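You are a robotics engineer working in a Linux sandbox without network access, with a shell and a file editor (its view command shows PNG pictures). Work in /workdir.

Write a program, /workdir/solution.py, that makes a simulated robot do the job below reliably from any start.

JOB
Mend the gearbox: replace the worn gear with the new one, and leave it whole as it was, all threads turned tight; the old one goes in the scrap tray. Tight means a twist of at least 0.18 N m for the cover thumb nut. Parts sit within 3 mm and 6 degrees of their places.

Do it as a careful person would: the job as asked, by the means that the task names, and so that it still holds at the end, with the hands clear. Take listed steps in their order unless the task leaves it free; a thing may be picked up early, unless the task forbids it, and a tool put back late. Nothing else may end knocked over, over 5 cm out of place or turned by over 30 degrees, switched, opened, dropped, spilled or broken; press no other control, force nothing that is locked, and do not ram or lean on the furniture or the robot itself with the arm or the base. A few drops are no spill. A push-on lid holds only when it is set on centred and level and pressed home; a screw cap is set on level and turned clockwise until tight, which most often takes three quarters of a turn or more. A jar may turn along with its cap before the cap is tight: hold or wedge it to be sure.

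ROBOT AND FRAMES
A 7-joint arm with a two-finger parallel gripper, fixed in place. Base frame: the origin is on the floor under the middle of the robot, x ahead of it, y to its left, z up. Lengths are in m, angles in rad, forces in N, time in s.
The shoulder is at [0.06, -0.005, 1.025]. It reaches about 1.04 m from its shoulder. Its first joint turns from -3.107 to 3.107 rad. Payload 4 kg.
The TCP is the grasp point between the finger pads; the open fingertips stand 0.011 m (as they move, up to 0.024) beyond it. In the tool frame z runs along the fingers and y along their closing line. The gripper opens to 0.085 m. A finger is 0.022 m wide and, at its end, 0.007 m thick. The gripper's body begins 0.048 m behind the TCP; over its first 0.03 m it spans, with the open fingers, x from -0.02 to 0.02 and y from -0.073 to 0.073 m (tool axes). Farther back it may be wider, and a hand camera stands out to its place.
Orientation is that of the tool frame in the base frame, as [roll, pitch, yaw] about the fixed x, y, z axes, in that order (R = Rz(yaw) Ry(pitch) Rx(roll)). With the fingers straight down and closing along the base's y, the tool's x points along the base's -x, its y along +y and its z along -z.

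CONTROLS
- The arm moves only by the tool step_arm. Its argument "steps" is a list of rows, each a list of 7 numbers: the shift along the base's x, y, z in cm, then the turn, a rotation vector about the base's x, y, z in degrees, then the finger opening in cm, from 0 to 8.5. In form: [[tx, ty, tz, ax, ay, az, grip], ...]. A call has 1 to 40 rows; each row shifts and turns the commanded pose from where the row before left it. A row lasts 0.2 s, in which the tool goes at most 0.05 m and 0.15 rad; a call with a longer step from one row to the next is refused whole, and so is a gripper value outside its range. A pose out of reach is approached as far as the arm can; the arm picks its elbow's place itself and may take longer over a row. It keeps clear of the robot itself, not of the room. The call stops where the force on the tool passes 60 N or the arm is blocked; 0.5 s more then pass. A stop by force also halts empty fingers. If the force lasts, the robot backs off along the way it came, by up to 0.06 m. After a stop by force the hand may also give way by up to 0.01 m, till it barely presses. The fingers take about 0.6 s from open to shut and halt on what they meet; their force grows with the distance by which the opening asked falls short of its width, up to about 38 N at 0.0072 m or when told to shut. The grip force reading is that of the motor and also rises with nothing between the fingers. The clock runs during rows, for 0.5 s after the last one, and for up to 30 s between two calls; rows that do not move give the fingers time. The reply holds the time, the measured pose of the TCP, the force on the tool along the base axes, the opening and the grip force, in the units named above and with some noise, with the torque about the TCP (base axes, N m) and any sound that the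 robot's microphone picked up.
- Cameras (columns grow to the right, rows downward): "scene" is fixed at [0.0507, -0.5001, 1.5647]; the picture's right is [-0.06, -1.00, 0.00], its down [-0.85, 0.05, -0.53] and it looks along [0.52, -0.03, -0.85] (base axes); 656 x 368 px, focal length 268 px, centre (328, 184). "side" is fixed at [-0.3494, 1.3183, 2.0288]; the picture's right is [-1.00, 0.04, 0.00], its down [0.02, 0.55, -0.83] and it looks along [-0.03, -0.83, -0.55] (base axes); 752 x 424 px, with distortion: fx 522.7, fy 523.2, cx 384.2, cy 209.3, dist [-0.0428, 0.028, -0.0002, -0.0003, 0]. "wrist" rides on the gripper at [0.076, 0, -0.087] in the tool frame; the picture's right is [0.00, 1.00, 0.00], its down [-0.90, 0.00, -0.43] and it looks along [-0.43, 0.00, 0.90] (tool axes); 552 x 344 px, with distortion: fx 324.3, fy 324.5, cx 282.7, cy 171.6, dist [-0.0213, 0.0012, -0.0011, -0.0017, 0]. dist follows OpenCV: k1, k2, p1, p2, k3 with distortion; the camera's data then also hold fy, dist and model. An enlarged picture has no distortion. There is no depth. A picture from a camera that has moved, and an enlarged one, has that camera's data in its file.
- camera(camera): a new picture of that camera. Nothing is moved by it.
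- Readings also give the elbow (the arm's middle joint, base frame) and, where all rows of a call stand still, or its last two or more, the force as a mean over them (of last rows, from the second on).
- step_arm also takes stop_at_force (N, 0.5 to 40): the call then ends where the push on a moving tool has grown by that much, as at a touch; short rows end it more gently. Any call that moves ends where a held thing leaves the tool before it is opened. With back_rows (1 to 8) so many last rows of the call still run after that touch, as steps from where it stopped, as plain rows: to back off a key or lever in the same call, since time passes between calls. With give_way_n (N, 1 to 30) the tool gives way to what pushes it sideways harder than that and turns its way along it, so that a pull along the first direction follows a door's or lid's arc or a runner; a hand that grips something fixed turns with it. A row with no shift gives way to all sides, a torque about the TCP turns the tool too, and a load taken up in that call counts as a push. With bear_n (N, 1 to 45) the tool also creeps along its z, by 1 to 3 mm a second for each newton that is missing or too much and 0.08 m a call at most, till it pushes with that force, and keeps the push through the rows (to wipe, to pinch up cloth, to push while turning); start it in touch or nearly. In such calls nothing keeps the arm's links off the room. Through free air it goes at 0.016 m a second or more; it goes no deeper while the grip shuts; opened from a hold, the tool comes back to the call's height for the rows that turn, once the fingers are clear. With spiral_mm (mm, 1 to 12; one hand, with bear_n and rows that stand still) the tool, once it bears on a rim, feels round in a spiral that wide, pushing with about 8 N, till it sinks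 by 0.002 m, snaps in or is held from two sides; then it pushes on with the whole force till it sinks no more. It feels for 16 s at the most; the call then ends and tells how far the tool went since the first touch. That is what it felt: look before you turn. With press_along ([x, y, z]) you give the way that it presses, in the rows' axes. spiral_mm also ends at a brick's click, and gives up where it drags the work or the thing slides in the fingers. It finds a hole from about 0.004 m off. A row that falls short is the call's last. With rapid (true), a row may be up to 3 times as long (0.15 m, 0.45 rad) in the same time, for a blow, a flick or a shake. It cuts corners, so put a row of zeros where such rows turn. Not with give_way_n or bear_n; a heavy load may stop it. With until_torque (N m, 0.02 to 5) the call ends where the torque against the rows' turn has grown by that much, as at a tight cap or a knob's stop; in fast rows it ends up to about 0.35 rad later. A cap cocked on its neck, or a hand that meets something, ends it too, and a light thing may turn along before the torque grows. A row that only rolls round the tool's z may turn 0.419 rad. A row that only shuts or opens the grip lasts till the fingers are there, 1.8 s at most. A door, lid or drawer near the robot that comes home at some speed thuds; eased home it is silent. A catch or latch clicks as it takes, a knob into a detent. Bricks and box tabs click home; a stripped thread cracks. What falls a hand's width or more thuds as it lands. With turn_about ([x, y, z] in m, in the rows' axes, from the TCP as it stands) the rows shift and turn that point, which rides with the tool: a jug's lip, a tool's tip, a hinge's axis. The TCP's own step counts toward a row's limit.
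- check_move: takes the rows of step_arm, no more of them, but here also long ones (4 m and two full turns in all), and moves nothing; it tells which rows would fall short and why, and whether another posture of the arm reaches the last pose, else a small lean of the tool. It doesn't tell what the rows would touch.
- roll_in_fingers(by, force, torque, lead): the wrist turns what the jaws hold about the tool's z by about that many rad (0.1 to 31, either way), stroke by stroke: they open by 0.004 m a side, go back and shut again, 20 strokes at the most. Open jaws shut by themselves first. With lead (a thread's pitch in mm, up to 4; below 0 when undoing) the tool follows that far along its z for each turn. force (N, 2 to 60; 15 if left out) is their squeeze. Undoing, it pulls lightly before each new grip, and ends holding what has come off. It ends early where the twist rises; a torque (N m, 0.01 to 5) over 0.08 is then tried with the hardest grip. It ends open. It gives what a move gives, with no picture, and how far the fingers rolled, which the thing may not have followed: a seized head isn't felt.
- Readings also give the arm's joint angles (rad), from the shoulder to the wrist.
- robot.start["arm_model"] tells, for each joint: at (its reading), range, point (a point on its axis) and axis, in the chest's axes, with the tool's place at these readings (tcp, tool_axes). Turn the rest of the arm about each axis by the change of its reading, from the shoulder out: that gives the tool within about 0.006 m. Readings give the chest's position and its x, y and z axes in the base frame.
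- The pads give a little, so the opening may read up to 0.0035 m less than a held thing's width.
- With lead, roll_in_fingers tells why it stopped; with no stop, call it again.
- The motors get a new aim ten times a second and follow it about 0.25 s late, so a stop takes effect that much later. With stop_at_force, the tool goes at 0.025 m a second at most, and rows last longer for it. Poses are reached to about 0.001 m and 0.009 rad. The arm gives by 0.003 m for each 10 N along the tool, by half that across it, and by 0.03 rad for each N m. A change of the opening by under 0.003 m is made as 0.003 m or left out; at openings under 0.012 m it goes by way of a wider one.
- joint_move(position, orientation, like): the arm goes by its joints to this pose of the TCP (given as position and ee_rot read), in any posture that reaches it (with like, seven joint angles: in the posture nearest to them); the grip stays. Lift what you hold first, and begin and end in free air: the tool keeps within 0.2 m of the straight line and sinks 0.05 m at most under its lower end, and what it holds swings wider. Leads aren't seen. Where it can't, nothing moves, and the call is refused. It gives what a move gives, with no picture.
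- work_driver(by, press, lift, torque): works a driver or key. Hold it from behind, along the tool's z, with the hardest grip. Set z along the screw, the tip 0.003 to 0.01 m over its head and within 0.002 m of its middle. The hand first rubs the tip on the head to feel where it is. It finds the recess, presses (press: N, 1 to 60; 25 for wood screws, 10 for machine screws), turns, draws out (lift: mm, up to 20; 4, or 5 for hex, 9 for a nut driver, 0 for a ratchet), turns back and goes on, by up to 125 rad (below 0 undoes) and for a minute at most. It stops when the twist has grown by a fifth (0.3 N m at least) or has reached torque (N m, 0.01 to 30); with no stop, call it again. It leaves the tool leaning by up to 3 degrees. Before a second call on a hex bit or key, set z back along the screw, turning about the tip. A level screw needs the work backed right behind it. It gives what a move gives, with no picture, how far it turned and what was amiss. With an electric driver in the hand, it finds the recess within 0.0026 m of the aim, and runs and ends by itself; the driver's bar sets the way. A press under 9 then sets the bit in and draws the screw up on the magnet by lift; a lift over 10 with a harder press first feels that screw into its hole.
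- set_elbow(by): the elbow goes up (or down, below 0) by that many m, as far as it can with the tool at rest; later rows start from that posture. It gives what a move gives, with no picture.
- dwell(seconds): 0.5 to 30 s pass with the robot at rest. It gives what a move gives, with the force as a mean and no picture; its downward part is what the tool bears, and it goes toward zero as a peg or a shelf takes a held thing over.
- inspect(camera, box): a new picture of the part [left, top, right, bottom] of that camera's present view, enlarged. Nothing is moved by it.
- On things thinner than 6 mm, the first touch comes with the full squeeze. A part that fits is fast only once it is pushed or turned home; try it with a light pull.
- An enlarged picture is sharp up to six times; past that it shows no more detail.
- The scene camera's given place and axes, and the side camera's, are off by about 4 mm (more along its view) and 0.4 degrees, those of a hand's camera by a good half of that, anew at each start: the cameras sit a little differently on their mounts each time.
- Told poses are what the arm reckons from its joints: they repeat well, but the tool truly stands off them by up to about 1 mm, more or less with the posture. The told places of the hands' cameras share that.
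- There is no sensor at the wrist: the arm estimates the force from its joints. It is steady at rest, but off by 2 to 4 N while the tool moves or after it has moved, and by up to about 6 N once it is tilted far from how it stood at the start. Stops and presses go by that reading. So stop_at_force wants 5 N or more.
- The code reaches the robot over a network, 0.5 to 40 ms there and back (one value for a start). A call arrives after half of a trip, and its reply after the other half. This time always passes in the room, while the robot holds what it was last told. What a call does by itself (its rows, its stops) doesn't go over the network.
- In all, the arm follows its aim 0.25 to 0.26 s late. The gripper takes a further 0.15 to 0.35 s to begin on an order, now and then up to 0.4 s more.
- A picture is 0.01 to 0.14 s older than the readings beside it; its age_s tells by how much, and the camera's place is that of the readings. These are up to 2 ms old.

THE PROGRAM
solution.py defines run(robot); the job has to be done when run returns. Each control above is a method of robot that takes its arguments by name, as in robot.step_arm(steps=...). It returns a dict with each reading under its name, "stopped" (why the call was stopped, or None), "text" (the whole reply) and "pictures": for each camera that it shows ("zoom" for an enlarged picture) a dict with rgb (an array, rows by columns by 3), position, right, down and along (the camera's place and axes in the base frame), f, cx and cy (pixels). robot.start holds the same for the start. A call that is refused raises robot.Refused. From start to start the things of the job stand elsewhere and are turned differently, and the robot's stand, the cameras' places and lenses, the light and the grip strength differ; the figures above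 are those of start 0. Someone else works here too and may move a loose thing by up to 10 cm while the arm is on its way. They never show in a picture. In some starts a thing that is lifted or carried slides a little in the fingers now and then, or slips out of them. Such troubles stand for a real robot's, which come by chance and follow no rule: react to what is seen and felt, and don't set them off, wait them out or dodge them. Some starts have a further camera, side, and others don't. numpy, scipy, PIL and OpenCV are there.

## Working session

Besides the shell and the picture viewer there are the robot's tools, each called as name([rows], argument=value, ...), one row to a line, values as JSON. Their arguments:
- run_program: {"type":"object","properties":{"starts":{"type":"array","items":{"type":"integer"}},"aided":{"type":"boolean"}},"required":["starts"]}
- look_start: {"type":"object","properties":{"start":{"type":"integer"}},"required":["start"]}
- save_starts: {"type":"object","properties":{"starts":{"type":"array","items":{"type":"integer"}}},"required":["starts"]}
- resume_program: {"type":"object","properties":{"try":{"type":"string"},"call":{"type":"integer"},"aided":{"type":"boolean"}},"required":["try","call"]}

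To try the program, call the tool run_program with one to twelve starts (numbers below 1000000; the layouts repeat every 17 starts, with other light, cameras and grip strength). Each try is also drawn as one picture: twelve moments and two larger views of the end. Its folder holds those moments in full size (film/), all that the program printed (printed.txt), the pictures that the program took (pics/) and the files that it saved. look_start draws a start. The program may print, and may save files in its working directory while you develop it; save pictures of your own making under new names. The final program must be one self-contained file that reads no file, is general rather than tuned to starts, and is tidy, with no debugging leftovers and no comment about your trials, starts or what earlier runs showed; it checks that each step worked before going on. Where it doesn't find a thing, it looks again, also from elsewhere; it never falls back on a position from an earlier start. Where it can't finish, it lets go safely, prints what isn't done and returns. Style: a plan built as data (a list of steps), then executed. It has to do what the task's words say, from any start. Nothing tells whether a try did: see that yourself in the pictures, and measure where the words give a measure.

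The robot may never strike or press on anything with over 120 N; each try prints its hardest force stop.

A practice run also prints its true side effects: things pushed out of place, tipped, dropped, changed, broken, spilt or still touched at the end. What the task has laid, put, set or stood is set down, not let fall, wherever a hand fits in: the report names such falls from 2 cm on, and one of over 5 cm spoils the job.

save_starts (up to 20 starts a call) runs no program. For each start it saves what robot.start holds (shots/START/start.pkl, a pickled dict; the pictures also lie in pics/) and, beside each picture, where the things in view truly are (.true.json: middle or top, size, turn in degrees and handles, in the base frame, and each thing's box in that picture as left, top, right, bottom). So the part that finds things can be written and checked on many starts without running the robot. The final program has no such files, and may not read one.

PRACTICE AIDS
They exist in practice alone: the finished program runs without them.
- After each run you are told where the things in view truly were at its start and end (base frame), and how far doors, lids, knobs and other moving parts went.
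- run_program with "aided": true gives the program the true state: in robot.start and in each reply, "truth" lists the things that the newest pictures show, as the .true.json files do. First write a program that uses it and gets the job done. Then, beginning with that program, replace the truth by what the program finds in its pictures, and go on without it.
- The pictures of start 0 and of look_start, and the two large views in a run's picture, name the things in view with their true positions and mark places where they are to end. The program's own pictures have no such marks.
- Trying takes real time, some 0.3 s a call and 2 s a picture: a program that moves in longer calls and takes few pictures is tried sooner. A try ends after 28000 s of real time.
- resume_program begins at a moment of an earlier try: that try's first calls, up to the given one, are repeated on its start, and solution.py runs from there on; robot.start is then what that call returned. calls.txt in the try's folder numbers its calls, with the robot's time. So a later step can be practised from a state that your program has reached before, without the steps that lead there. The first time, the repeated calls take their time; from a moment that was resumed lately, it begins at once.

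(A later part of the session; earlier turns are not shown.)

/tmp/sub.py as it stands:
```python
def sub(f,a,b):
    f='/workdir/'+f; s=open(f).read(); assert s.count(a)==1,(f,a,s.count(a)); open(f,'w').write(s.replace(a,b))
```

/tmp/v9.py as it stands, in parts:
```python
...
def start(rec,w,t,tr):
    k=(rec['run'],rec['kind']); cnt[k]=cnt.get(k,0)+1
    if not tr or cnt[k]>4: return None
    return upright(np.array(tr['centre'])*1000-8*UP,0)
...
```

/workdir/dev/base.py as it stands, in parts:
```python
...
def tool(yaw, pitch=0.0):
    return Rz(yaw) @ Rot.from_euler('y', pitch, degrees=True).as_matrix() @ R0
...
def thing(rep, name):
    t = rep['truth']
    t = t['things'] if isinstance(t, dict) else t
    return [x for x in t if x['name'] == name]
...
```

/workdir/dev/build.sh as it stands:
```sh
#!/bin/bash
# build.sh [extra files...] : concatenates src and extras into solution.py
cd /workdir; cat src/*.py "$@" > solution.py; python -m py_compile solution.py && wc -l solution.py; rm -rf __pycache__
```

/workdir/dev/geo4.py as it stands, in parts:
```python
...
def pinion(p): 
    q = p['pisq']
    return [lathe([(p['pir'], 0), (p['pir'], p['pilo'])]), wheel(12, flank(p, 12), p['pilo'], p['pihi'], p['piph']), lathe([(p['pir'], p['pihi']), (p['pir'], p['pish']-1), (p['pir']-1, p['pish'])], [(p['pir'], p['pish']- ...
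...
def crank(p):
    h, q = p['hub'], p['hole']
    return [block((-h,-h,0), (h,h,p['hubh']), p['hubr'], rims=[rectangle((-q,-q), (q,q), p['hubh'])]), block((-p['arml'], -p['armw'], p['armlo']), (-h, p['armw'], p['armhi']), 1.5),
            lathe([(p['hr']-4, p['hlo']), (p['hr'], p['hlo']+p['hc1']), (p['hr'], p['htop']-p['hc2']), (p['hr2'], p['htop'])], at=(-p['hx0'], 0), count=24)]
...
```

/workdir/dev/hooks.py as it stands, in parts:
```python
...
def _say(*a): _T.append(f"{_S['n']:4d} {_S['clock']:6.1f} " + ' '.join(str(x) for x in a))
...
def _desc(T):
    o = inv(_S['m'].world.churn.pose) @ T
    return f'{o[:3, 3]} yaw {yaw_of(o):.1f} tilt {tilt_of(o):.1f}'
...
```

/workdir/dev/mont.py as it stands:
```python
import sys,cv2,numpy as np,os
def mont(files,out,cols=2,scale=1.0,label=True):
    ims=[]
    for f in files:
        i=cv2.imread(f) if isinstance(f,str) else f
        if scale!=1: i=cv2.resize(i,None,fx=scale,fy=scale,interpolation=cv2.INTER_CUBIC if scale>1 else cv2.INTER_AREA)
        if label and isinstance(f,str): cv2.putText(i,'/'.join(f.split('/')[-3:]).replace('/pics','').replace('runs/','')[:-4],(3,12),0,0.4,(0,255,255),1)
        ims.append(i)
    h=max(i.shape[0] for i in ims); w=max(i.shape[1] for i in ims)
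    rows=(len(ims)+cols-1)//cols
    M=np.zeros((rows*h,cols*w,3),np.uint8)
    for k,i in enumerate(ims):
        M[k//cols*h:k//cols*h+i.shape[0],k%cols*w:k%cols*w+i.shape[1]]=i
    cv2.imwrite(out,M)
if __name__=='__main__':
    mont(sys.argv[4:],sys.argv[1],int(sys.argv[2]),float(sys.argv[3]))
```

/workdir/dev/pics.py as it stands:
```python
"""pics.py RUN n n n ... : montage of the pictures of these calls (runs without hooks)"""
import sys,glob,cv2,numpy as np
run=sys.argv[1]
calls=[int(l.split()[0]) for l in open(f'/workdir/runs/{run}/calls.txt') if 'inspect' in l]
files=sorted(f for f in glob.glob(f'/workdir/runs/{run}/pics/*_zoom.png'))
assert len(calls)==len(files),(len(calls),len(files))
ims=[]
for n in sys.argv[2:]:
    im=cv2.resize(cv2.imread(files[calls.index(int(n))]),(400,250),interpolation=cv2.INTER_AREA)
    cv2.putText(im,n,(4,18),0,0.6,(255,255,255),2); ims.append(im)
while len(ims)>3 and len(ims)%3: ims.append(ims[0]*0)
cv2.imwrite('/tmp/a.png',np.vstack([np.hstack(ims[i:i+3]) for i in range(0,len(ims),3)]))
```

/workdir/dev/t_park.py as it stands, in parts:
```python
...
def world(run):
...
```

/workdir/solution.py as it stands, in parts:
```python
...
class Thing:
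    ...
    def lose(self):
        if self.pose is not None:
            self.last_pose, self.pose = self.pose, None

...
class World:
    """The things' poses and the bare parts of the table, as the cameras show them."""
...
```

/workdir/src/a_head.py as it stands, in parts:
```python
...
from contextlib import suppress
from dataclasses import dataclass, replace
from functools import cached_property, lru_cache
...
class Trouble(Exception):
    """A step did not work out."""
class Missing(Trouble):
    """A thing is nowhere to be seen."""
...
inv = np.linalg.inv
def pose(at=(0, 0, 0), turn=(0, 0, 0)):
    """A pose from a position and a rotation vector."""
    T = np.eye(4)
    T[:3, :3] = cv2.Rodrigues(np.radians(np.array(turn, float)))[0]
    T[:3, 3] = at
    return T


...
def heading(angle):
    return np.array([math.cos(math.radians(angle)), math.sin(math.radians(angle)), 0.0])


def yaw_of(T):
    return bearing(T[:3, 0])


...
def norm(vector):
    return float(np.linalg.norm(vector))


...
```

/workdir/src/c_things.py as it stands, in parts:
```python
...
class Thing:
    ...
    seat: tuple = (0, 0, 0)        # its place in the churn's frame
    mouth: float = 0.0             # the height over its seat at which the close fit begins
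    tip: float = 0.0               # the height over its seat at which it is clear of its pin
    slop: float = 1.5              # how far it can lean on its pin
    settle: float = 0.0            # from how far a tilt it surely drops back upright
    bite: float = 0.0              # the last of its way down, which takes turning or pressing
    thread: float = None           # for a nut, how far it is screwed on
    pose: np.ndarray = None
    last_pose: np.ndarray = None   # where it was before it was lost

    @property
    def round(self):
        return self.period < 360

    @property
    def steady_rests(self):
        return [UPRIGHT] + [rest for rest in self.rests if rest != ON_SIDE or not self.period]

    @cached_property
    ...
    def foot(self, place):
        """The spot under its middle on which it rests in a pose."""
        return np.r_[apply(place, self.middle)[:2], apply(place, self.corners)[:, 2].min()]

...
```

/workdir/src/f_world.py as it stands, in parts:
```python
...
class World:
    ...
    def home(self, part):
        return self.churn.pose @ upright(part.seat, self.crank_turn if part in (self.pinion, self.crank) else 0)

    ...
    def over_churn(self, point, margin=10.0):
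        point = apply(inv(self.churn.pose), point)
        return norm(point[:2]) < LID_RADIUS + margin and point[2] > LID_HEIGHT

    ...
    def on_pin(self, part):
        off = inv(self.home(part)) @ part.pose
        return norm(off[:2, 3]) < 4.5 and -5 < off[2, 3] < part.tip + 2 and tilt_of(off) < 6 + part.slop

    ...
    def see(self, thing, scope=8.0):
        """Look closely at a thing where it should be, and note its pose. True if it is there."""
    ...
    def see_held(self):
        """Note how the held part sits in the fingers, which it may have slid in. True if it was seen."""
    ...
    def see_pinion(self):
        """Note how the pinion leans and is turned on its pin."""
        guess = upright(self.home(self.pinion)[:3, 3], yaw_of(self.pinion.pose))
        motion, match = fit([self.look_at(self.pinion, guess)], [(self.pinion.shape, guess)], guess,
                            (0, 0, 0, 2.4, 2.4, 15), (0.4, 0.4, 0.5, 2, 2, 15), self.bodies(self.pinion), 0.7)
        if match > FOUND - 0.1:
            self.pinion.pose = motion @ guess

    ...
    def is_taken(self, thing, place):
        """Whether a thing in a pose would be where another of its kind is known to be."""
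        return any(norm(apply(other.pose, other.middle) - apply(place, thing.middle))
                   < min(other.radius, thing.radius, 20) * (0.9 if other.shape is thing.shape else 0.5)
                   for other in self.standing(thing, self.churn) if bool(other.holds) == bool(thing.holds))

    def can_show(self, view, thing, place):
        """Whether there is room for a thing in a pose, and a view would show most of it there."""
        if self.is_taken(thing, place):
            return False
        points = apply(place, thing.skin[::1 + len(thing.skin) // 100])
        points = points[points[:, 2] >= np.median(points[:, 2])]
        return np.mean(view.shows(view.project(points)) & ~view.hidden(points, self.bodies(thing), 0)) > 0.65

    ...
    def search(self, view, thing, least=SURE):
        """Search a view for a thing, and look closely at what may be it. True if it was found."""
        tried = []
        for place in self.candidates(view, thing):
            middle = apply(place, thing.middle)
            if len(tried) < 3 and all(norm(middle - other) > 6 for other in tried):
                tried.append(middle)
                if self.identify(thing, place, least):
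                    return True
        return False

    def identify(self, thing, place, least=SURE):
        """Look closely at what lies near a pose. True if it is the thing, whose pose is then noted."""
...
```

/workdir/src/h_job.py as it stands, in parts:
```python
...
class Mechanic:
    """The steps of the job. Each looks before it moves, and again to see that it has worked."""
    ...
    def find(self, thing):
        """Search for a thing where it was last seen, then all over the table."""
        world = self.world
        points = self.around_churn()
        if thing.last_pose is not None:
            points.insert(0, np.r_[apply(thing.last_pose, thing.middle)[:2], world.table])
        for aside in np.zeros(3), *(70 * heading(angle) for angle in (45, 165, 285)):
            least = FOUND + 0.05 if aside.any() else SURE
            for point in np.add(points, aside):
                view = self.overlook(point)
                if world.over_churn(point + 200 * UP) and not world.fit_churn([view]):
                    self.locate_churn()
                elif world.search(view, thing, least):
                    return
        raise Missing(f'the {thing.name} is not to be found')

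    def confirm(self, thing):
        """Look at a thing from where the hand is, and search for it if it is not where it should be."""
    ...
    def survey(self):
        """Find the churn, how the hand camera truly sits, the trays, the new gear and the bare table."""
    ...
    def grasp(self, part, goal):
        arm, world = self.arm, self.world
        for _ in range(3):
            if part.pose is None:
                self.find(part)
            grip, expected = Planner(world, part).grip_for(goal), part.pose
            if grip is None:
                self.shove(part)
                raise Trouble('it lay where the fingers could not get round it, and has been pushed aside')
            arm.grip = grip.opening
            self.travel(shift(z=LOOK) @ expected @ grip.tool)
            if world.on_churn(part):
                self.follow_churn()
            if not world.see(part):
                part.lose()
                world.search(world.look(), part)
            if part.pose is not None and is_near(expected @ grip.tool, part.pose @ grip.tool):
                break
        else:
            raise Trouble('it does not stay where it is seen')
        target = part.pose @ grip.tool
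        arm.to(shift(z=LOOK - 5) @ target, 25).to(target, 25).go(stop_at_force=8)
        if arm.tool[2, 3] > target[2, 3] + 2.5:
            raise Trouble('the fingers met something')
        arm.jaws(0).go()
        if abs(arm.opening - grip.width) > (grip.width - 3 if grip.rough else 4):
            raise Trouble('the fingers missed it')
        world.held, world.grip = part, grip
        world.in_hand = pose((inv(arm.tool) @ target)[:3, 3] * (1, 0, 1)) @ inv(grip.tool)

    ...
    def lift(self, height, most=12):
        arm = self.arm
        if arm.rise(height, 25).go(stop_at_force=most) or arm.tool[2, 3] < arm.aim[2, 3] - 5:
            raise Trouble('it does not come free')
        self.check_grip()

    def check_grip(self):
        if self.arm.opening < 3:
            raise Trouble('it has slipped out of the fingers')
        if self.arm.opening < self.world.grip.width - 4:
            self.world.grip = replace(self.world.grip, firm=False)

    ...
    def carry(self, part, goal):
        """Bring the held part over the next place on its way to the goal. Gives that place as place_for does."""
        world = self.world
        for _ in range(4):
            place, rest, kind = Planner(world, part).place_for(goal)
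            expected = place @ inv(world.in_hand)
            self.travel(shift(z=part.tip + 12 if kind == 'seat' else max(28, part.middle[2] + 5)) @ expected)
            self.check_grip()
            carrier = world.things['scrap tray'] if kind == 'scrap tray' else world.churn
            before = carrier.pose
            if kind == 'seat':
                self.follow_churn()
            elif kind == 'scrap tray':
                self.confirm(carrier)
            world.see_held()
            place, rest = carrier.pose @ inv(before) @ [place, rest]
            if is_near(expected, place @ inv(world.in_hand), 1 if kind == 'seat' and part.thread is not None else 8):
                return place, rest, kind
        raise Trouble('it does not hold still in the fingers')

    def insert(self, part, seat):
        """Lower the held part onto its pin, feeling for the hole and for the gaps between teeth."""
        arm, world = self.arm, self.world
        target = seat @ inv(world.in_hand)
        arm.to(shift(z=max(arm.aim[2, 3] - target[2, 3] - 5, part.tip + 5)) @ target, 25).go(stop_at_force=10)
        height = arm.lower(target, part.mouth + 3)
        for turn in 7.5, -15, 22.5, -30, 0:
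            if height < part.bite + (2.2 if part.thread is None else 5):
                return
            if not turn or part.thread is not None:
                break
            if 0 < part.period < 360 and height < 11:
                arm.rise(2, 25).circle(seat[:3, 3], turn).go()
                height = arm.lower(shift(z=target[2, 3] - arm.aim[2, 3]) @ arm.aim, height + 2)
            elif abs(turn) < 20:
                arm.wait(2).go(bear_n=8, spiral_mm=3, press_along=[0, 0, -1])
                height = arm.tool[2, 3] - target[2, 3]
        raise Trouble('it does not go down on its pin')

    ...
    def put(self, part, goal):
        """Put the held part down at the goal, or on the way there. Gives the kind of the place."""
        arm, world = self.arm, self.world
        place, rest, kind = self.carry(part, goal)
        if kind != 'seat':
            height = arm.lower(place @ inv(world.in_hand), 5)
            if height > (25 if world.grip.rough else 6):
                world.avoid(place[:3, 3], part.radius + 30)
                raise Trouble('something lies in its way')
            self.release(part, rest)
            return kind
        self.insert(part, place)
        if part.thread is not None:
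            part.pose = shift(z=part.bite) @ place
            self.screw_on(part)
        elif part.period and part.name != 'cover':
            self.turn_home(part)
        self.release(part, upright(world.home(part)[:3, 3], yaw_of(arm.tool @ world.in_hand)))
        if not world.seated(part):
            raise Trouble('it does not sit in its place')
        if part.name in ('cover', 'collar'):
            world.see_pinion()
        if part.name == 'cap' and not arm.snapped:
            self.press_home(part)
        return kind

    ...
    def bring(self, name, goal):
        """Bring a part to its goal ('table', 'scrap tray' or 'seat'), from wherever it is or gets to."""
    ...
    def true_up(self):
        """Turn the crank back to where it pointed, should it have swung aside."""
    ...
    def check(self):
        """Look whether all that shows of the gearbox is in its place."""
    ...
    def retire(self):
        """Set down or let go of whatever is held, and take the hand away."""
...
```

View /tmp/a.png

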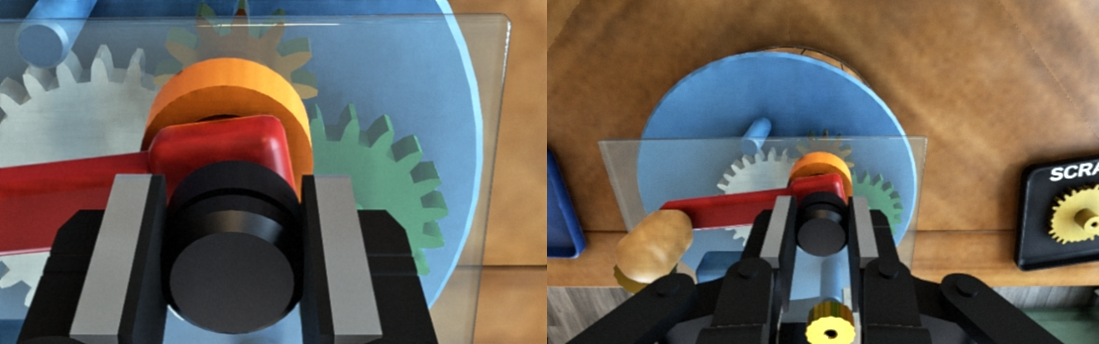

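```bash
cd /workdir; python - <<'EOF'
import sys; sys.path.insert(0,'/tmp')
from sub import sub
sub('src/h_job.py','''                height = arm.tool[2, 3] - target[2, 3]
        raise Trouble('it does not go down on its pin')''','''                world.see_held()
                part.pose, height = arm.tool @ world.in_hand, arm.tool[2, 3] - target[2, 3]
                if not world.on_pin(part):
                    break
        raise Trouble('it does not go down on its pin')''')
sub('src/h_job.py',"""        if part.name in ('cover', 'collar'):
            world.see_pinion()""","""        if part.name in ('cover', 'collar', 'crank'):
            world.see_pinion()""")
sub('src/h_job.py',"""                self.check_grip()
                return self.lift(part.tip + 8)
""","""                self.check_grip()
                self.lift(part.tip + 8)
                if part.name in ('collar', 'crank', 'cap') and world.over_churn(arm.tool[:3, 3]):
                    world.see_pinion()
                return
""")
sub('src/h_job.py',"""        for _ in range(3):
            if not world.see(crank):
                raise Trouble('the crank is not to be seen')
            if abs(yaw_of(inv(world.home(crank)) @ crank.pose)) < 2.5:""","""        for allowed in 1.5, 2, 2.5, 3.5:
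            if not world.see(crank):
                raise Trouble('the crank is not to be seen')
            if abs(yaw_of(inv(world.home(crank)) @ crank.pose)) < allowed:""")
# places where a thing was seen in vain
sub('src/a_head.py','from dataclasses import dataclass, replace','from dataclasses import dataclass, replace')
sub('src/c_things.py',"""    last_pose: np.ndarray = None   # where it was before it was lost
""","""    last_pose: np.ndarray = None   # where it was before it was lost
    sightings: tuple = ()          # the spots where searches have found it since it was last held
""")
sub('src/f_world.py',"""            if len(tried) < 3 and all(norm(middle - other) > 6 for other in tried):
                tried.append(middle)
                if self.identify(thing, place, least):
                    return True
""","""            if len(tried) < 3 and all(norm(middle - other) > 6 for other in tried):
                tried.append(middle)
                if self.identify(thing, place, least):
                    thing.sightings += (thing.foot(thing.pose),)
                    return True
""")
sub('src/f_world.py','''        """Whether there is room for a thing in a pose, and a view would show most of it there."""
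        if self.is_taken(thing, place):
            return False
''','''        """Whether a view would show most of a thing in a pose that is neither taken nor twice tried in vain."""
        if self.is_taken(thing, place) or sum(norm(thing.foot(place) - spot) < 12 for spot in thing.sightings) > 1:
            return False
''')
sub('src/h_job.py',"""                    return
        raise Missing(f'the {thing.name} is not to be found')
""","""                    return
        if len(thing.sightings) < 2:
            raise Missing(f'the {thing.name} is not to be found')
        thing.sightings = ()
        self.find(thing)
""")
sub('src/h_job.py',"        world.held, world.grip = part, grip\n","        world.held, world.grip, part.sightings = part, grip, ()\n")
EOF
cat > dev/x_cap.py <<'EOF'


def _cap_test(robot):
    m = Mechanic(robot); w = m.world; cap, crank = w.things['cap'], w.crank
    m.survey()
    rng = np.random.default_rng(int(abs(robot.start['position'][0]) * 1e4))
    for size in 0, 1.7, 2.4, 3:
        m.bring('cap', 'table')
        if not size:
            m.bring('crank', 'table'); w.see_pinion(); m.bring('crank', 'seat')
        way = rng.uniform(0, 360)
        w.pinion.pose = pose(size * heading(way)) @ w.pinion.pose
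        _say('=== AIM ERROR', size, round(way))
        print('aim error', size, round(way))
        m.bring('cap', 'seat')
    m.true_up(); m.check(); m.retire()
_run = _cap_test
EOF
dev/build.sh dev/hooks.py dev/x_cap.py; cp solution.py runs/034_solution.py; awk 'length>120' src/*.py
```

```text
2130 solution.py
```

run_program(starts=[1043,1037,1025], aided=true)

```text
start 1043: the program ran to its end; ended at 322 s after 204 calls; force stops 0; side effects: none; picture: runs/034_start1043/film.png
truly, at the start (base frame, m): ice cream churn middle [0.424, -0.441, 0.827], turned -135.0 degrees; new gear middle [0.586, -0.175, 0.764], turned -137.0 degrees; green double gear middle [0.389, -0.477, 0.877], turned -135.0 degrees; brass drive pinion middle [0.428, -0.486, 0.897], turned -135.0 degrees; clear gear cover middle [0.419, -0.44, 0.907], turned -135.0 degrees; orange spacer collar middle [0.429, -0.486, 0.907], turned -135.0 degrees; red churn crank middle [0.453, -0.462, 0.934], turned -135.0 degrees; cover thumb nut middle [0.46, -0.389, 0.909], turned -135.0 degrees; cover thumb nut middle [0.362, -0.427, 0.909], turned -135.0 degrees; black crank cap middle [0.429, -0.486, 0.933], turned -135.0 degrees; worn gear middle [0.424, -0.441, 0.874], turned -135.0 degrees; icream scrap top [0.159, -0.597, 0.752], turned -125.0 degrees
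truly, at the end (base frame, m): ice cream churn middle [0.424, -0.441, 0.827], turned -135.0 degrees; new gear middle [0.586, -0.175, 0.764], turned -137.0 degrees; green double gear middle [0.389, -0.476, 0.877], turned -137.0 degrees; brass drive pinion middle [0.428, -0.486, 0.897], turned -136.0 degrees; clear gear cover middle [0.419, -0.44, 0.907], turned -135.0 degrees; orange spacer collar middle [0.428, -0.486, 0.907], turned -135.0 degrees; red churn crank middle [0.452, -0.462, 0.934], turned -135.0 degrees; cover thumb nut middle [0.46, -0.389, 0.909], turned -135.0 degrees; cover thumb nut middle [0.362, -0.427, 0.909], turned -135.0 degrees; black crank cap middle [0.429, -0.486, 0.933], turned -151.0 degrees; worn gear middle [0.424, -0.441, 0.874], turned -134.0 degrees; icream scrap top [0.159, -0.597, 0.752], turned -125.0 degrees; churn leaflet middle [0.622, -0.639, 0.881], turned -135.0 degrees; scrap tray middle [0.159, -0.597, 0.756], turned -125.0 degrees; blue spares tray middle [0.593, -0.182, 0.756], turned -137.0 degrees
aim error 0 134
aim error 1.7 293
aim error 2.4 133
aim error 3 188

start 1037: the program ran to its end; ended at 422 s after 225 calls; force stops 0; side effects: none; picture: runs/034_start1037/film.png
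truly, at the start (base frame, m): ice cream churn middle [0.46, -0.477, 0.827], turned -135.0 degrees; new gear middle [0.595, -0.229, 0.764], turned -134.0 degrees; green double gear middle [0.424, -0.512, 0.877], turned -135.0 degrees; brass drive pinion middle [0.464, -0.522, 0.897], turned -135.0 degrees; clear gear cover middle [0.455, -0.476, 0.907], turned -135.0 degrees; orange spacer collar middle [0.464, -0.521, 0.907], turned -135.0 degrees; red churn crank middle [0.488, -0.497, 0.934], turned -135.0 degrees; cover thumb nut middle [0.495, -0.424, 0.909], turned -135.0 degrees; cover thumb nut middle [0.397, -0.462, 0.909], turned -135.0 degrees; black crank cap middle [0.464, -0.521, 0.933], turned -135.0 degrees; worn gear middle [0.46, -0.477, 0.874], turned -135.0 degrees; icream scrap top [0.199, -0.637, 0.752], turned -142.0 degrees
truly, at the end (base frame, m): ice cream churn middle [0.462, -0.477, 0.827], turned -134.0 degrees; new gear middle [0.595, -0.229, 0.764], turned -134.0 degrees; green double gear middle [0.427, -0.513, 0.877], turned -139.0 degrees; brass drive pinion middle [0.466, -0.521, 0.897], turned -121.0 degrees; clear gear cover middle [0.457, -0.476, 0.907], turned -134.0 degrees; orange spacer collar middle [0.467, -0.522, 0.907], turned -132.0 degrees; red churn crank middle [0.483, -0.491, 0.934], turned -120.0 degrees; cover thumb nut middle [0.496, -0.423, 0.909], turned -134.0 degrees; cover thumb nut middle [0.399, -0.464, 0.909], turned -134.0 degrees; black crank cap middle [0.467, -0.52, 0.933], turned -119.0 degrees; worn gear middle [0.462, -0.477, 0.874], turned -133.0 degrees; icream scrap top [0.199, -0.637, 0.752], turned -142.0 degrees; churn leaflet middle [0.658, -0.674, 0.881], turned -135.0 degrees; scrap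 tray middle [0.199, -0.637, 0.756], turned -142.0 degrees; blue spares tray middle [0.602, -0.236, 0.756], turned -134.0 degrees
aim error 0 234
cap: it does not come free
cap: it does not come free
cap: it does not come free
cap: it does not come free
cap: it does not come free
cap: it does not come free
cap: it does not come free
cap: it does not come free
cap: it does not come free
cap: it does not come free
cap: it does not come free
cap: it does not come free
Traceback (most recent call last):
  File "solution.py", line 2108, in run
    try: _run(tap)
         ~~~~^^^^^
  File "solution.py", line 2121, in _cap_test
    m.bring('cap', 'table')
    ~~~~~~~^^^^^^^^^^^^^^^^
  File "solution.py", line 2072, in new
    try: r = old(self, *a, **k)
             ~~~^^^^^^^^^^^^^^^
  File "solution.py", line 1936, in bring
    raise Trouble(f'the {part.name} did not get there in {TRIES} tries')
<run_path>.Trouble: the cap did not get there in 12 tries

start 1025: the program ran to its end; ended at 405 s after 217 calls; force stops 0; side effects: none; picture: runs/034_start1025/film.png
truly, at the start (base frame, m): ice cream churn middle [0.53, -0.476, 0.827], turned -135.0 degrees; new gear middle [0.661, -0.219, 0.764], turned -133.0 degrees; green double gear middle [0.495, -0.512, 0.877], turned -135.0 degrees; brass drive pinion middle [0.534, -0.522, 0.897], turned -135.0 degrees; clear gear cover middle [0.525, -0.476, 0.907], turned -135.0 degrees; orange spacer collar middle [0.535, -0.521, 0.907], turned -135.0 degrees; red churn crank middle [0.559, -0.497, 0.934], turned -135.0 degrees; cover thumb nut middle [0.566, -0.424, 0.909], turned -135.0 degrees; cover thumb nut middle [0.468, -0.462, 0.909], turned -135.0 degrees; black crank cap middle [0.535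, -0.521, 0.933], turned -135.0 degrees; worn gear middle [0.53, -0.476, 0.874], turned -135.0 degrees; icream scrap top [0.272, -0.64, 0.752], turned -139.0 degrees
truly, at the end (base frame, m): ice cream churn middle [0.528, -0.477, 0.827], turned -137.0 degrees; new gear middle [0.661, -0.219, 0.764], turned -133.0 degrees; green double gear middle [0.492, -0.511, 0.877], turned -144.0 degrees; brass drive pinion middle [0.53, -0.522, 0.897], turned -123.0 degrees; clear gear cover middle [0.523, -0.476, 0.907], turned -137.0 degrees; orange spacer collar middle [0.53, -0.522, 0.907], turned -140.0 degrees; red churn crank middle [0.549, -0.492, 0.934], turned -122.0 degrees; cover thumb nut middle [0.565, -0.426, 0.909], turned -137.0 degrees; cover thumb nut middle [0.466, -0.461, 0.909], turned -137.0 degrees; black crank cap middle [0.531, -0.521, 0.933], turned -122.0 degrees; worn gear middle [0.528, -0.477, 0.874], turned -136.0 degrees; icream scrap top [0.272, -0.64, 0.752], turned -139.0 degrees; churn leaflet middle [0.728, -0.674, 0.881], turned -135.0 degrees; scrap tray middle [0.272, -0.64, 0.756], turned -139.0 degrees; blue spares tray middle [0.669, -0.226, 0.756], turned -133.0 degrees
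aim error 0 88
cap: it does not come free
cap: it does not come free
cap: it does not come free
cap: it does not come free
cap: it does not come free
cap: it does not come free
cap: it does not come free
cap: it does not come free
cap: it does not come free
cap: stopped in row 7: the held thing left the tool; the commanded pose is now the measured one
cap: it does not come free
cap: it does not come free
Traceback (most recent call last):
  File "solution.py", line 2108, in run
    try: _run(tap)
         ~~~~^^^^^
  File "solution.py", line 2121, in _cap_test
    m.bring('cap', 'table')
    ~~~~~~~^^^^^^^^^^^^^^^^
  File "solution.py", line 2072, in new
    try: r = old(self, *a, **k)
             ~~~^^^^^^^^^^^^^^^
  File "solution.py", line 1936, in bring
    raise Trouble(f'the {part.name} did not get there in {TRIES} tries')
<run_path>.Trouble: the cap did not get there in 12 tries
```

```bash
cd /workdir; cp runs/032_solution.py solution.py; for r in 1043 1037 1025; do echo == $r; awk '/bring crank seat/{f=1} /bring cap table/{g=0} /AIM|bring crank seat/{g=1} f&&g&&/AIM|lower|see_held|see_pinion|spiral|TROUBLE|true_up|turn_home/{print}' runs/034_start$r/trace.txt | cut -c1-5,13-215 | sed 's/  */ /g; s/, .press_along.*\]} /} /' | cut -c1-170; done
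```

```text
== 1043
 55 see_held True [0.84] crank in hand [-0.1 0.1 26.1] lean [-0. 0.5 0. ] | est-true [ 0.4 0.2 -0.5] dyaw 0.3 true tilt 1 (0.3s)
 58 lower 21 height -0.2 (0.0s)
 58 turn_home crank
 62 see_pinion [0.72] [ 30. 34.8 114. ] yaw -0.0 tilt 1.3 | est-true [ 0. 0.4 -0.6] dyaw -0.2 true tilt 2 (0.3s)
 62 === AIM ERROR 0 134
 70 see_held True [0.83] cap in hand [-0.3 -0.1 26.9] lean [ 0.3 0. -0. ] | est-true [-0.2 0.5 -0.1] dyaw -0.3 true tilt 0 (0.1s)
 73 lower 10 height 1.3 (0.0s)
 79 lower 6 height 0.5 (0.0s)
 95 === AIM ERROR 1.7 293
 103 see_held True [0.85] cap in hand [ 0.7 -0.1 27.4] lean [ 0.2 0. -0. ] | est-true [-0.2 0.6 0.5] dyaw -0.2 true tilt 0 (0.1s)
 106 lower 10 height 1.3 (0.0s)
 112 lower 6 height 0.5 (0.0s)
 128 === AIM ERROR 2.4 133
 136 see_held True [0.85] cap in hand [ 0.6 -0. 27.3] lean [ 0.2 -0. 0. ] | est-true [-0.7 -0. 0.1] dyaw -0.1 true tilt 0 (0.1s)
 139 lower 10 height 1.2 (0.0s)
 145 lower 6 height 0.3 (0.0s)
 161 === AIM ERROR 3 188
 169 see_held True [0.84] cap in hand [-0.1 -0. 26.9] lean [ 0.2 -0. 0. ] | est-true [ 0.3 -0.6 0.7] dyaw 0.3 true tilt 0 (0.1s)
 172 lower 10 height 6.7 (0.0s)
 173 step 2 {'bear_n': 8, 'spiral_mm': 3} [ 27.5 34.1 204.5] err [ 3.4 2.3 -5.6] F [-0.4, -2.2, 1.5] T 0.02 o 20.7 q7 13 stopped in row 2: it sank and bears again, or is 
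 174 see_held True [0.83] cap in hand [-0.1 -0.1 26.9] lean [ 0.3 -0. 0. ] | est-true [-0. -0.4 -0.1] dyaw -0.2 true tilt 1 (0.1s)
 180 lower 6 height 0.3 (0.0s)
 184 true_up
 190 turn_home crank
== 1037
 58 see_held True [0.85] crank in hand [ 0.1 0.1 25.3] lean [ 0. 0. -0.] | est-true [ 0.1 -1.1 -0.8] dyaw -0.3 true tilt 0 (0.2s)
 61 lower 21 height 0.3 (0.0s)
 61 turn_home crank
 65 see_pinion [0.63] [ 29.9 34.8 114.1] yaw -0.5 tilt 1.3 | est-true [-0.8 -0.2 -1. ] dyaw 0.4 true tilt 2 (0.3s)
 65 === AIM ERROR 0 234
 73 see_held True [0.84] cap in hand [-0.2 0. 27.1] lean [ 0.1 -0. 0. ] | est-true [-0.5 0. -0.7] dyaw -0.4 true tilt 0 (0.1s)
 76 lower 10 height 1.4 (0.0s)
 82 lower 6 height 0.6 (0.0s)
== 1025
 55 see_held True [0.73] crank in hand [-0.3 0. 24.8] lean [ 0. 0.4 -0. ] | est-true [1.1 0.1 1.7] dyaw 0.2 true tilt 7 (0.2s)
 58 lower 21 height 16.4 (0.0s)
 59 step 2 {'bear_n': 8, 'spiral_mm': 3} [ 31.8 33.1 191.2] err [ -0.8 -0.2 -15.6] F [1.5, -0.6, 2.1] T -0.14 o 22.1 q7 -83 stopped in row 2: it sank and bears again, or 
 60 see_held True [0.8] crank in hand [-0.5 -0.1 24.8] lean [ 0. 0.8 -0. ] | est-true [0.5 0.3 1.2] dyaw -0.1 true tilt 4 (0.2s)
 60 turn_home crank
 64 see_pinion [0.65] [ 30. 34.9 114. ] yaw -0.6 tilt 2.0 | est-true [-1. 0.5 -0.6] dyaw -0.8 true tilt 2 (0.3s)
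 64 === AIM ERROR 0 88
 72 see_held True [0.69] cap in hand [-1.4 -0.1 26.4] lean [ 7.7 -0. 0. ] | est-true [-0.3 -0. 0.7] dyaw -0.2 true tilt 0 (0.1s)
 75 lower 10 height 1.9 (0.0s)
 81 lower 6 height 0.7 (0.0s)
```

```bash
cd /workdir; for r in 1037 1025; do echo == $r; awk '/bring cap table/{n++; c=0} n>=1&&c<(n==1?9:22)&&/step|lift|grasp|see cap|TROUBLE|back_off/{print; c++}' runs/034_start$r/trace.txt | cut -c1-5,13-260 | sed 's/  */ /g; s/stopped in row/S/; s/the force on the tool changed by as much as was asked.*/force/' | cut -c1-190; done
```

```text
== 1037
 25 grasp cap table
 26 step 6 [ 30.8 35. 248.2] err [-0.5 -0.7 -0.2] F [0.3, -0.9, 1.6] T -0.05 o 34.8 q7 2 
 28 see cap True [0.84] [ 27.9 35.2 176.6] yaw 0.0 tilt 0.6 | est-true [-0.8 -0.2 -0.7] dyaw -0.1 true tilt 2 (0.1s)
 29 step 10 {'stop_at_force': 8} [ 28. 35.4 203.4] err [-0.2 -0.3 0. ] F [0.4, -1.0, 1.7] T 0.12 o 34.8 q7 0 
 30 step 1 [ 28. 35.3 203.6] err [-0.3 -0.3 0.2] F [0.3, -1.1, 1.8] T 0.11 o 21.3 q7 0 
 30 lift 52.0 40
 31 step 11 {'stop_at_force': 40} [ 27.5 35.9 255.5] err [ 0.5 -0.3 0.1] F [0.0, -0.7, 1.6] T -0.15 o 21.3 q7 2 pop
 32 step 29 [169.5 63.4 54.8] err [-0.3 0.4 -0.2] F [-0.5, 0.7, 1.1] T -0.01 o 21.3 q7 -104 
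 34 step 5 {'stop_at_force': 10} [169.5 63.5 32. ] err [-0.3 0.3 -0.4] F [0.7, -1.0, 1.7] T 0.27 o 21.3 q7 -104 
 88 grasp cap table
 89 step 4 [ 28.7 33.7 249. ] err [-0.5 0. 0.5] F [0.2, -1.6, 1.1] T 0.08 o 34.8 q7 3 
 91 see cap True [0.83] [ 28.2 34.8 176.6] yaw 0.1 tilt 0.5 | est-true [-0.2 -0.8 -0.6] dyaw -0.0 true tilt 2 (0.1s)
 92 step 11 {'stop_at_force': 8} [ 28.2 34.8 203.2] err [-0.2 -0.2 -0.3] F [-2.6, -1.0, 2.4] T 0.1 o 34.8 q7 1 
 93 step 1 [ 28.1 34.8 203.4] err [-0.1 -0.1 -0.1] F [-2.4, -0.9, 2.6] T 0.09 o 20.8 q7 1 
 93 lift 52.0 40
 94 step 11 {'stop_at_force': 40} [ 29. 35.6 220.3] err [ -0.1 -1.3 -35.2] F [-0.1, -2.5, -5.4] T -0.08 o 20.8 q7 3 S 11: the arm was blocked; the commanded pose is now the measured one
 94 lift TROUBLE it does not come free
 94 back_off cap
 94 lift 32
 95 step 7 {'stop_at_force': 12} [ 29.5 35.4 220.4] err [ -0.2 -0.6 -31.9] F [0.0, -2.7, -5.5] T -0.03 o 20.8 q7 4 S 7: the arm was blocked; the commanded pose is now the measured one
 95 lift TROUBLE it does not come free
 96 step 6 [ 28.7 33.5 266.4] err [-0.2 1.1 1. ] F [-0.1, -1.0, 2.0] T -0.06 o 28.9 q7 4 
 96 grasp cap table
 97 step 4 [ 29.2 33.2 301.2] err [-0.7 1. 1.2] F [0.1, -2.4, 0.0] T 0.25 o 28.9 q7 -9 
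 100 step 6 [ 27.1 33.5 249.6] err [-0.4 1.4 1.3] F [0.5, -1.4, 2.7] T 0.07 o 34.8 q7 3 
 102 see cap True [0.85] [ 27.9 35.5 176.5] yaw 135.3 tilt 0.7 | est-true [-0.4 -0.3 -0.6] dyaw 0.0 true tilt 2 (0.1s)
 103 step 10 {'stop_at_force': 8} [ 27.3 34.2 204.9] err [-0.8 1.3 1.6] F [0.5, -0.6, 2.1] T 0.15 o 34.8 q7 2 
 104 step 1 [ 27.7 34.2 205.3] err [-1.1 1. 2. ] F [0.1, -1.5, 2.1] T 0.03 o 20.8 q7 2 
 104 lift 52.0 40
 105 step 11 {'stop_at_force': 40} [ 28.4 34.7 222. ] err [ -1.2 0.2 -33.3] F [-2.2, -1.1, -4.4] T 0.0 o 20.8 q7 4 S 11: the arm was blocked; the commanded pose is now the measured one
 105 lift TROUBLE it does not come free
== 1025
 21 grasp cap table
 22 step 9 [ 31.2 33. 248.7] err [-0.5 -1.1 0.5] F [1.2, -0.3, 1.8] T 0.03 o 34.8 q7 4 
 24 see cap True [0.81] [ 28.2 35. 176.6] yaw 0.0 tilt 0.4 | est-true [-0.3 -0.1 -0.2] dyaw 0.0 true tilt 2 (0.1s)
 25 step 11 {'stop_at_force': 8} [ 28.1 32.8 203.4] err [-0.1 -0. 0.1] F [2.0, -0.6, 1.7] T 0.14 o 34.8 q7 5 
 26 step 1 [ 28. 32.7 203.5] err [-0.1 0.1 0.2] F [2.0, -0.4, 1.8] T 0.14 o 21.1 q7 5 
 26 lift 52.0 40
 27 step 11 {'stop_at_force': 40} [ 27.5 33. 255.6] err [0.5 0.3 0.3] F [0.9, -0.4, 0.7] T -0.1 o 21.1 q7 4 pop
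 28 step 21 [-234. 40.5 55.3] err [0.7 0.3 0.4] F [1.7, -0.5, 1.2] T 0.09 o 21.1 q7 -17 
 30 step 5 {'stop_at_force': 10} [-233.7 40.1 31.3] err [ 0.4 0.3 -0.7] F [0.2, -0.2, 2.0] T -0.1 o 21.1 q7 -17 
 87 grasp cap table
 88 step 4 [ 28.8 31.5 247.9] err [-0.4 -0.1 -0.5] F [1.5, -1.2, -0.3] T -0.12 o 34.8 q7 5 
 90 see cap True [0.8] [ 28.1 35.1 176.6] yaw 0.4 tilt 0.4 | est-true [-0.3 0. -0.2] dyaw 0.4 true tilt 2 (0.1s)
 91 step 10 {'stop_at_force': 8} [ 28.1 32.3 202.9] err [-0.4 0.2 -0.4] F [1.2, -0.6, 1.8] T 0.06 o 34.8 q7 5 
 92 step 1 [ 28.1 32.3 203. ] err [-0.4 0.2 -0.3] F [1.4, -0.4, 2.0] T 0.07 o 20.8 q7 5 
 92 lift 52.0 40
 93 step 11 {'stop_at_force': 40} [ 29. 32.6 219.7] err [ -0.8 -0.6 -35.6] F [0.6, -1.2, -7.0] T 0.07 o 20.8 q7 5 S 11: the arm was blocked; the commanded pose is now the measured one
 93 lift TROUBLE it does not come free
 93 back_off cap
 93 lift 32
 94 step 7 {'stop_at_force': 12} [ 30. 31.6 219.8] err [ -1.1 -0.5 -31.8] F [0.6, -2.2, -4.7] T -0.08 o 20.8 q7 5 S 7: the arm was blocked; the commanded pose is now the measured one
 94 lift TROUBLE it does not come free
 95 step 6 [ 29.5 29.8 266.4] err [-0.3 0.9 1.7] F [1.1, -0.9, 0.8] T 0.11 o 28.8 q7 5 
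 95 grasp cap table
 96 step 3 [ 29.7 32.1 301. ] err [-0.7 1.3 1. ] F [1.5, -0.5, 2.0] T -0.35 o 28.8 q7 3 
 99 step 5 [ 27.8 31.2 249.7] err [-0.6 1. 1.4] F [0.7, -0.4, 1.2] T -0.26 o 34.8 q7 4 
 101 see cap True [0.82] [ 28. 34.9 176.6] yaw -0.0 tilt 0.4 | est-true [-0. -0.1 -0.1] dyaw -0.5 true tilt 2 (0.1s)
 102 step 10 {'stop_at_force': 8} [ 27.6 31.6 204.2] err [-0.6 0.9 0.9] F [0.6, -1.2, 1.6] T -0.02 o 34.8 q7 4 
 103 step 1 [ 27.7 31.6 204.5] err [-0.6 0.8 1.2] F [0.5, -1.1, 1.8] T -0.02 o 20.8 q7 4 
 103 lift 52.0 40
 104 step 11 {'stop_at_force': 40} [ 28.3 32.1 221.2] err [ -0.7 -0. -34.1] F [-0.4, -1.9, -6.2] T -0.19 o 20.8 q7 4 S 11: the arm was blocked; the commanded pose is now the measured one
 104 lift TROUBLE it does not come free
```

```bash
cd /workdir; cat > dev/x_lost.py <<'EOF'


def _lost_test(robot):
    m = Mechanic(robot); w = m.world; cap = w.things['cap']
    m.survey()
    m.bring('cap', 'table')
    m.bring('new gear', 'table')
    true = cap.foot(cap.pose); old = World.is_taken
    World.is_taken = lambda s, t, p: old(s, t, p) or (t is cap and norm(t.foot(p) - true) < 30)
    cap.pose = w.home(cap); cap.lose()
    for k in range(5):
        try:
            m.find(cap)
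        except Missing as e:
            print(e); break
        print('found', _desc(cap.pose), len(cap.sightings)); cap.lose()
    m.retire()
_run = _lost_test
EOF
dev/build.sh dev/hooks.py dev/x_lost.py; cp solution.py runs/035_solution.py
```

```text
2131 solution.py
```

run_program(starts=[1043], aided=true)

```text
start 1043: the program ran to its end; ended at 288 s after 185 calls; force stops 0; side effects: none; picture: runs/035_start1043/film.png
truly, at the start (base frame, m): ice cream churn middle [0.424, -0.441, 0.827], turned -135.0 degrees; new gear middle [0.586, -0.175, 0.764], turned -137.0 degrees; green double gear middle [0.389, -0.477, 0.877], turned -135.0 degrees; brass drive pinion middle [0.428, -0.486, 0.897], turned -135.0 degrees; clear gear cover middle [0.419, -0.44, 0.907], turned -135.0 degrees; orange spacer collar middle [0.429, -0.486, 0.907], turned -135.0 degrees; red churn crank middle [0.453, -0.462, 0.934], turned -135.0 degrees; cover thumb nut middle [0.46, -0.389, 0.909], turned -135.0 degrees; cover thumb nut middle [0.362, -0.427, 0.909], turned -135.0 degrees; black crank cap middle [0.429, -0.486, 0.933], turned -135.0 degrees; worn gear middle [0.424, -0.441, 0.874], turned -135.0 degrees; icream scrap top [0.159, -0.597, 0.752], turned -125.0 degrees
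truly, at the end (base frame, m): ice cream churn middle [0.424, -0.441, 0.827], turned -135.0 degrees; new gear middle [0.365, -0.607, 0.76], turned 90.0 degrees; green double gear middle [0.389, -0.477, 0.877], turned -135.0 degrees; brass drive pinion middle [0.428, -0.486, 0.897], turned -137.0 degrees; clear gear cover middle [0.419, -0.44, 0.907], turned -135.0 degrees; orange spacer collar middle [0.428, -0.486, 0.907], turned -132.0 degrees; red churn crank middle [0.454, -0.462, 0.932], turned -137.0 degrees; cover thumb nut middle [0.46, -0.389, 0.909], turned -135.0 degrees; cover thumb nut middle [0.362, -0.427, 0.909], turned -135.0 degrees; black crank cap middle [0.514, -0.277, 0.756], turned -120.0 degrees; worn gear middle [0.424, -0.441, 0.874], turned -135.0 degrees; icream scrap top [0.159, -0.597, 0.752], turned -125.0 degrees; churn leaflet middle [0.622, -0.639, 0.881], turned -135.0 degrees; blue spares tray middle [0.593, -0.182, 0.756], turned -137.0 degrees
found [-274.3  -14.6   14.6] yaw -92.3 tilt 91.2 1
found [-306.8  -15.1   14.6] yaw -102.3 tilt 90.7 2
found [-269.2  -15.8   14.6] yaw -89.7 tilt 90.9 3
found [-305.3  -15.9   12. ] yaw -95.5 tilt 92.8 4
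found [-319.5  -15.1   14.5] yaw -90.1 tilt 90.7 5
```

```bash
cd /workdir; cp runs/032_solution.py solution.py; grep "identify.*True" runs/035_start1043/trace.txt | sed 's/  */ /g; s/|.*//' | cut -c1-200; grep -c identify runs/035_start1043/trace.txt
```

```text
 18 32.6 identify spares tray 0.6 True [0.87, 0.88, 0.43, 0.72, 0.74] like [0.86, 0.0, 0.86, 0.2] [-300.4 -65. -0.1] yaw 178.5 tilt 0.0 (0.4s)
 19 32.6 identify new gear 0.6 True [0.27, 0.34, 0.3, 0.87, 0.89, 0.21, 0.52, 0.56] like [0.95, 0.15, 0.95, 0.13] [-301.9 -74.9 3.9] yaw 139.9 tilt 0.0 
 22 52.1 identify scrap tray 0.6 True [0.58, 0.42, 0.48, 0.52, 0.63] like [0.85, 0.13, 0.28, 0.85] [299.6 -80. -0. ] yaw -170.4 tilt 0.0 
 59 114.7 identify cap 0.6 True [0.55, 0.4, 0.62, 0.41] like [0.08, 0.23, 0.01, 0.23] [-274.3 -14.6 14.6] yaw -92.3 tilt 91.2 
 89 154.1 identify cap 0.5 True [0.69, 0.32, 0.45, 0.5, 0.47, 0.32, 0.62, 0.31] like [0.11, 0.19, 0.0, 0.19] [-306.8 -15.1 14.6] yaw -102.3 tilt 90.7 
 118 195.6 identify cap 0.5 True [0.4, 0.39, 0.61, 0.33] like [0.08, 0.22, 0.0, 0.22] [-269.2 -15.8 14.6] yaw -89.7 tilt 90.9 
 149 240.2 identify cap 0.5 True [0.57, 0.37, 0.55, 0.37] like [0.11, 0.23, 0.0, 0.23] [-305.3 -15.9 12. ] yaw -95.5 tilt 92.8 
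 184 283.6 identify cap 0.5 True [0.49, 0.32, 0.58, 0.34] like [0.1, 0.21, 0.0, 0.21] [-319.5 -15.1 14.5] yaw -90.1 tilt 90.7 
81
```

```bash
cd /workdir; cmp solution.py runs/032_solution.py && echo plain; python dev/pics.py 035_start1043 59 89 118; grep -h "identify cap.*True" runs/03[4]_start*/trace.txt runs/02[34]_start*/trace.txt | sed 's/  */ /g' | sed 's/.*identify cap//; s/\[[^]]*\] like/like/; s/| est-true//; s/dyaw.*//' | cut -c1-110 | awk 'NR%3==0' | head -14; sed -n 1,12p dev/lib.py
```

```text
plain
 0.6 True like [0.06, 0.86, 0.06, 0.86] [ 27.8 34.6 176.5] yaw -0.0 tilt 0.0  [-0.7 -0.4 -0.2] 
 0.6 True like [0.05, 0.83, 0.05, 0.83] [ 27.8 34.5 176.5] yaw -0.0 tilt 0.0  [-0.7 -1.1 -0.1] 
 0.6 True like [0.06, 0.86, 0.06, 0.86] [ 27.7 34.4 176.5] yaw -0.0 tilt 0.0  [-0.4 -0.4 -0.1] 
 0.6 True like [0.12, 0.97, 0.12, 0.97] [ 27.8 34.8 176.5] yaw 135.3 tilt 0.0  [-0.2 -0.9 -0.6] 
 0.6 True like [0.13, 0.97, 0.12, 0.97] [ 27.4 34.9 176.5] yaw 135.3 tilt 0.0  [-0.9 -0.3 -0.6] 
 0.6 True like [0.12, 0.95, 0.12, 0.95] [ 27.5 34.8 176.5] yaw 134.6 tilt 0.0  [-0.5 -1. -0.6] 
 0.6 True like [0.12, 0.96, 0.12, 0.96] [ 27.9 34.6 176.5] yaw -0.0 tilt 0.0  [-0.8 -1. -0.5] 
 0.6 True like [0.11, 0.88, 0.11, 0.88] [ 27.7 35.3 176.5] yaw 0.0 tilt 0.0  [ 0.6 0. -0.1] 
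 0.6 True like [0.11, 0.94, 0.11, 0.94] [ 29.8 36.9 176.5] yaw 138.3 tilt 0.0  [-0.4 0.8 -0.1] 
import sys, json, glob, os, pickle, time
sys.path.insert(0, '/workdir/dev')
from mont import mont
def load_src(*names):
    import types
    m = types.ModuleType('src'); sys.modules['src'] = m; g = m.__dict__
    for n in names: exec(compile(open(f'/workdir/src/{n}.py').read(), f'/workdir/src/{n}.py', 'exec'), g)
    return {k: v for k, v in g.items() if not k.startswith('__')}
import numpy as np, cv2
np.set_printoptions(suppress=True, precision=2, linewidth=160)
def pic(path):
    d = json.load(open(path + '.json')); d['rgb'] = cv2.imread(path + '.png')[..., ::-1].copy(); return d
```

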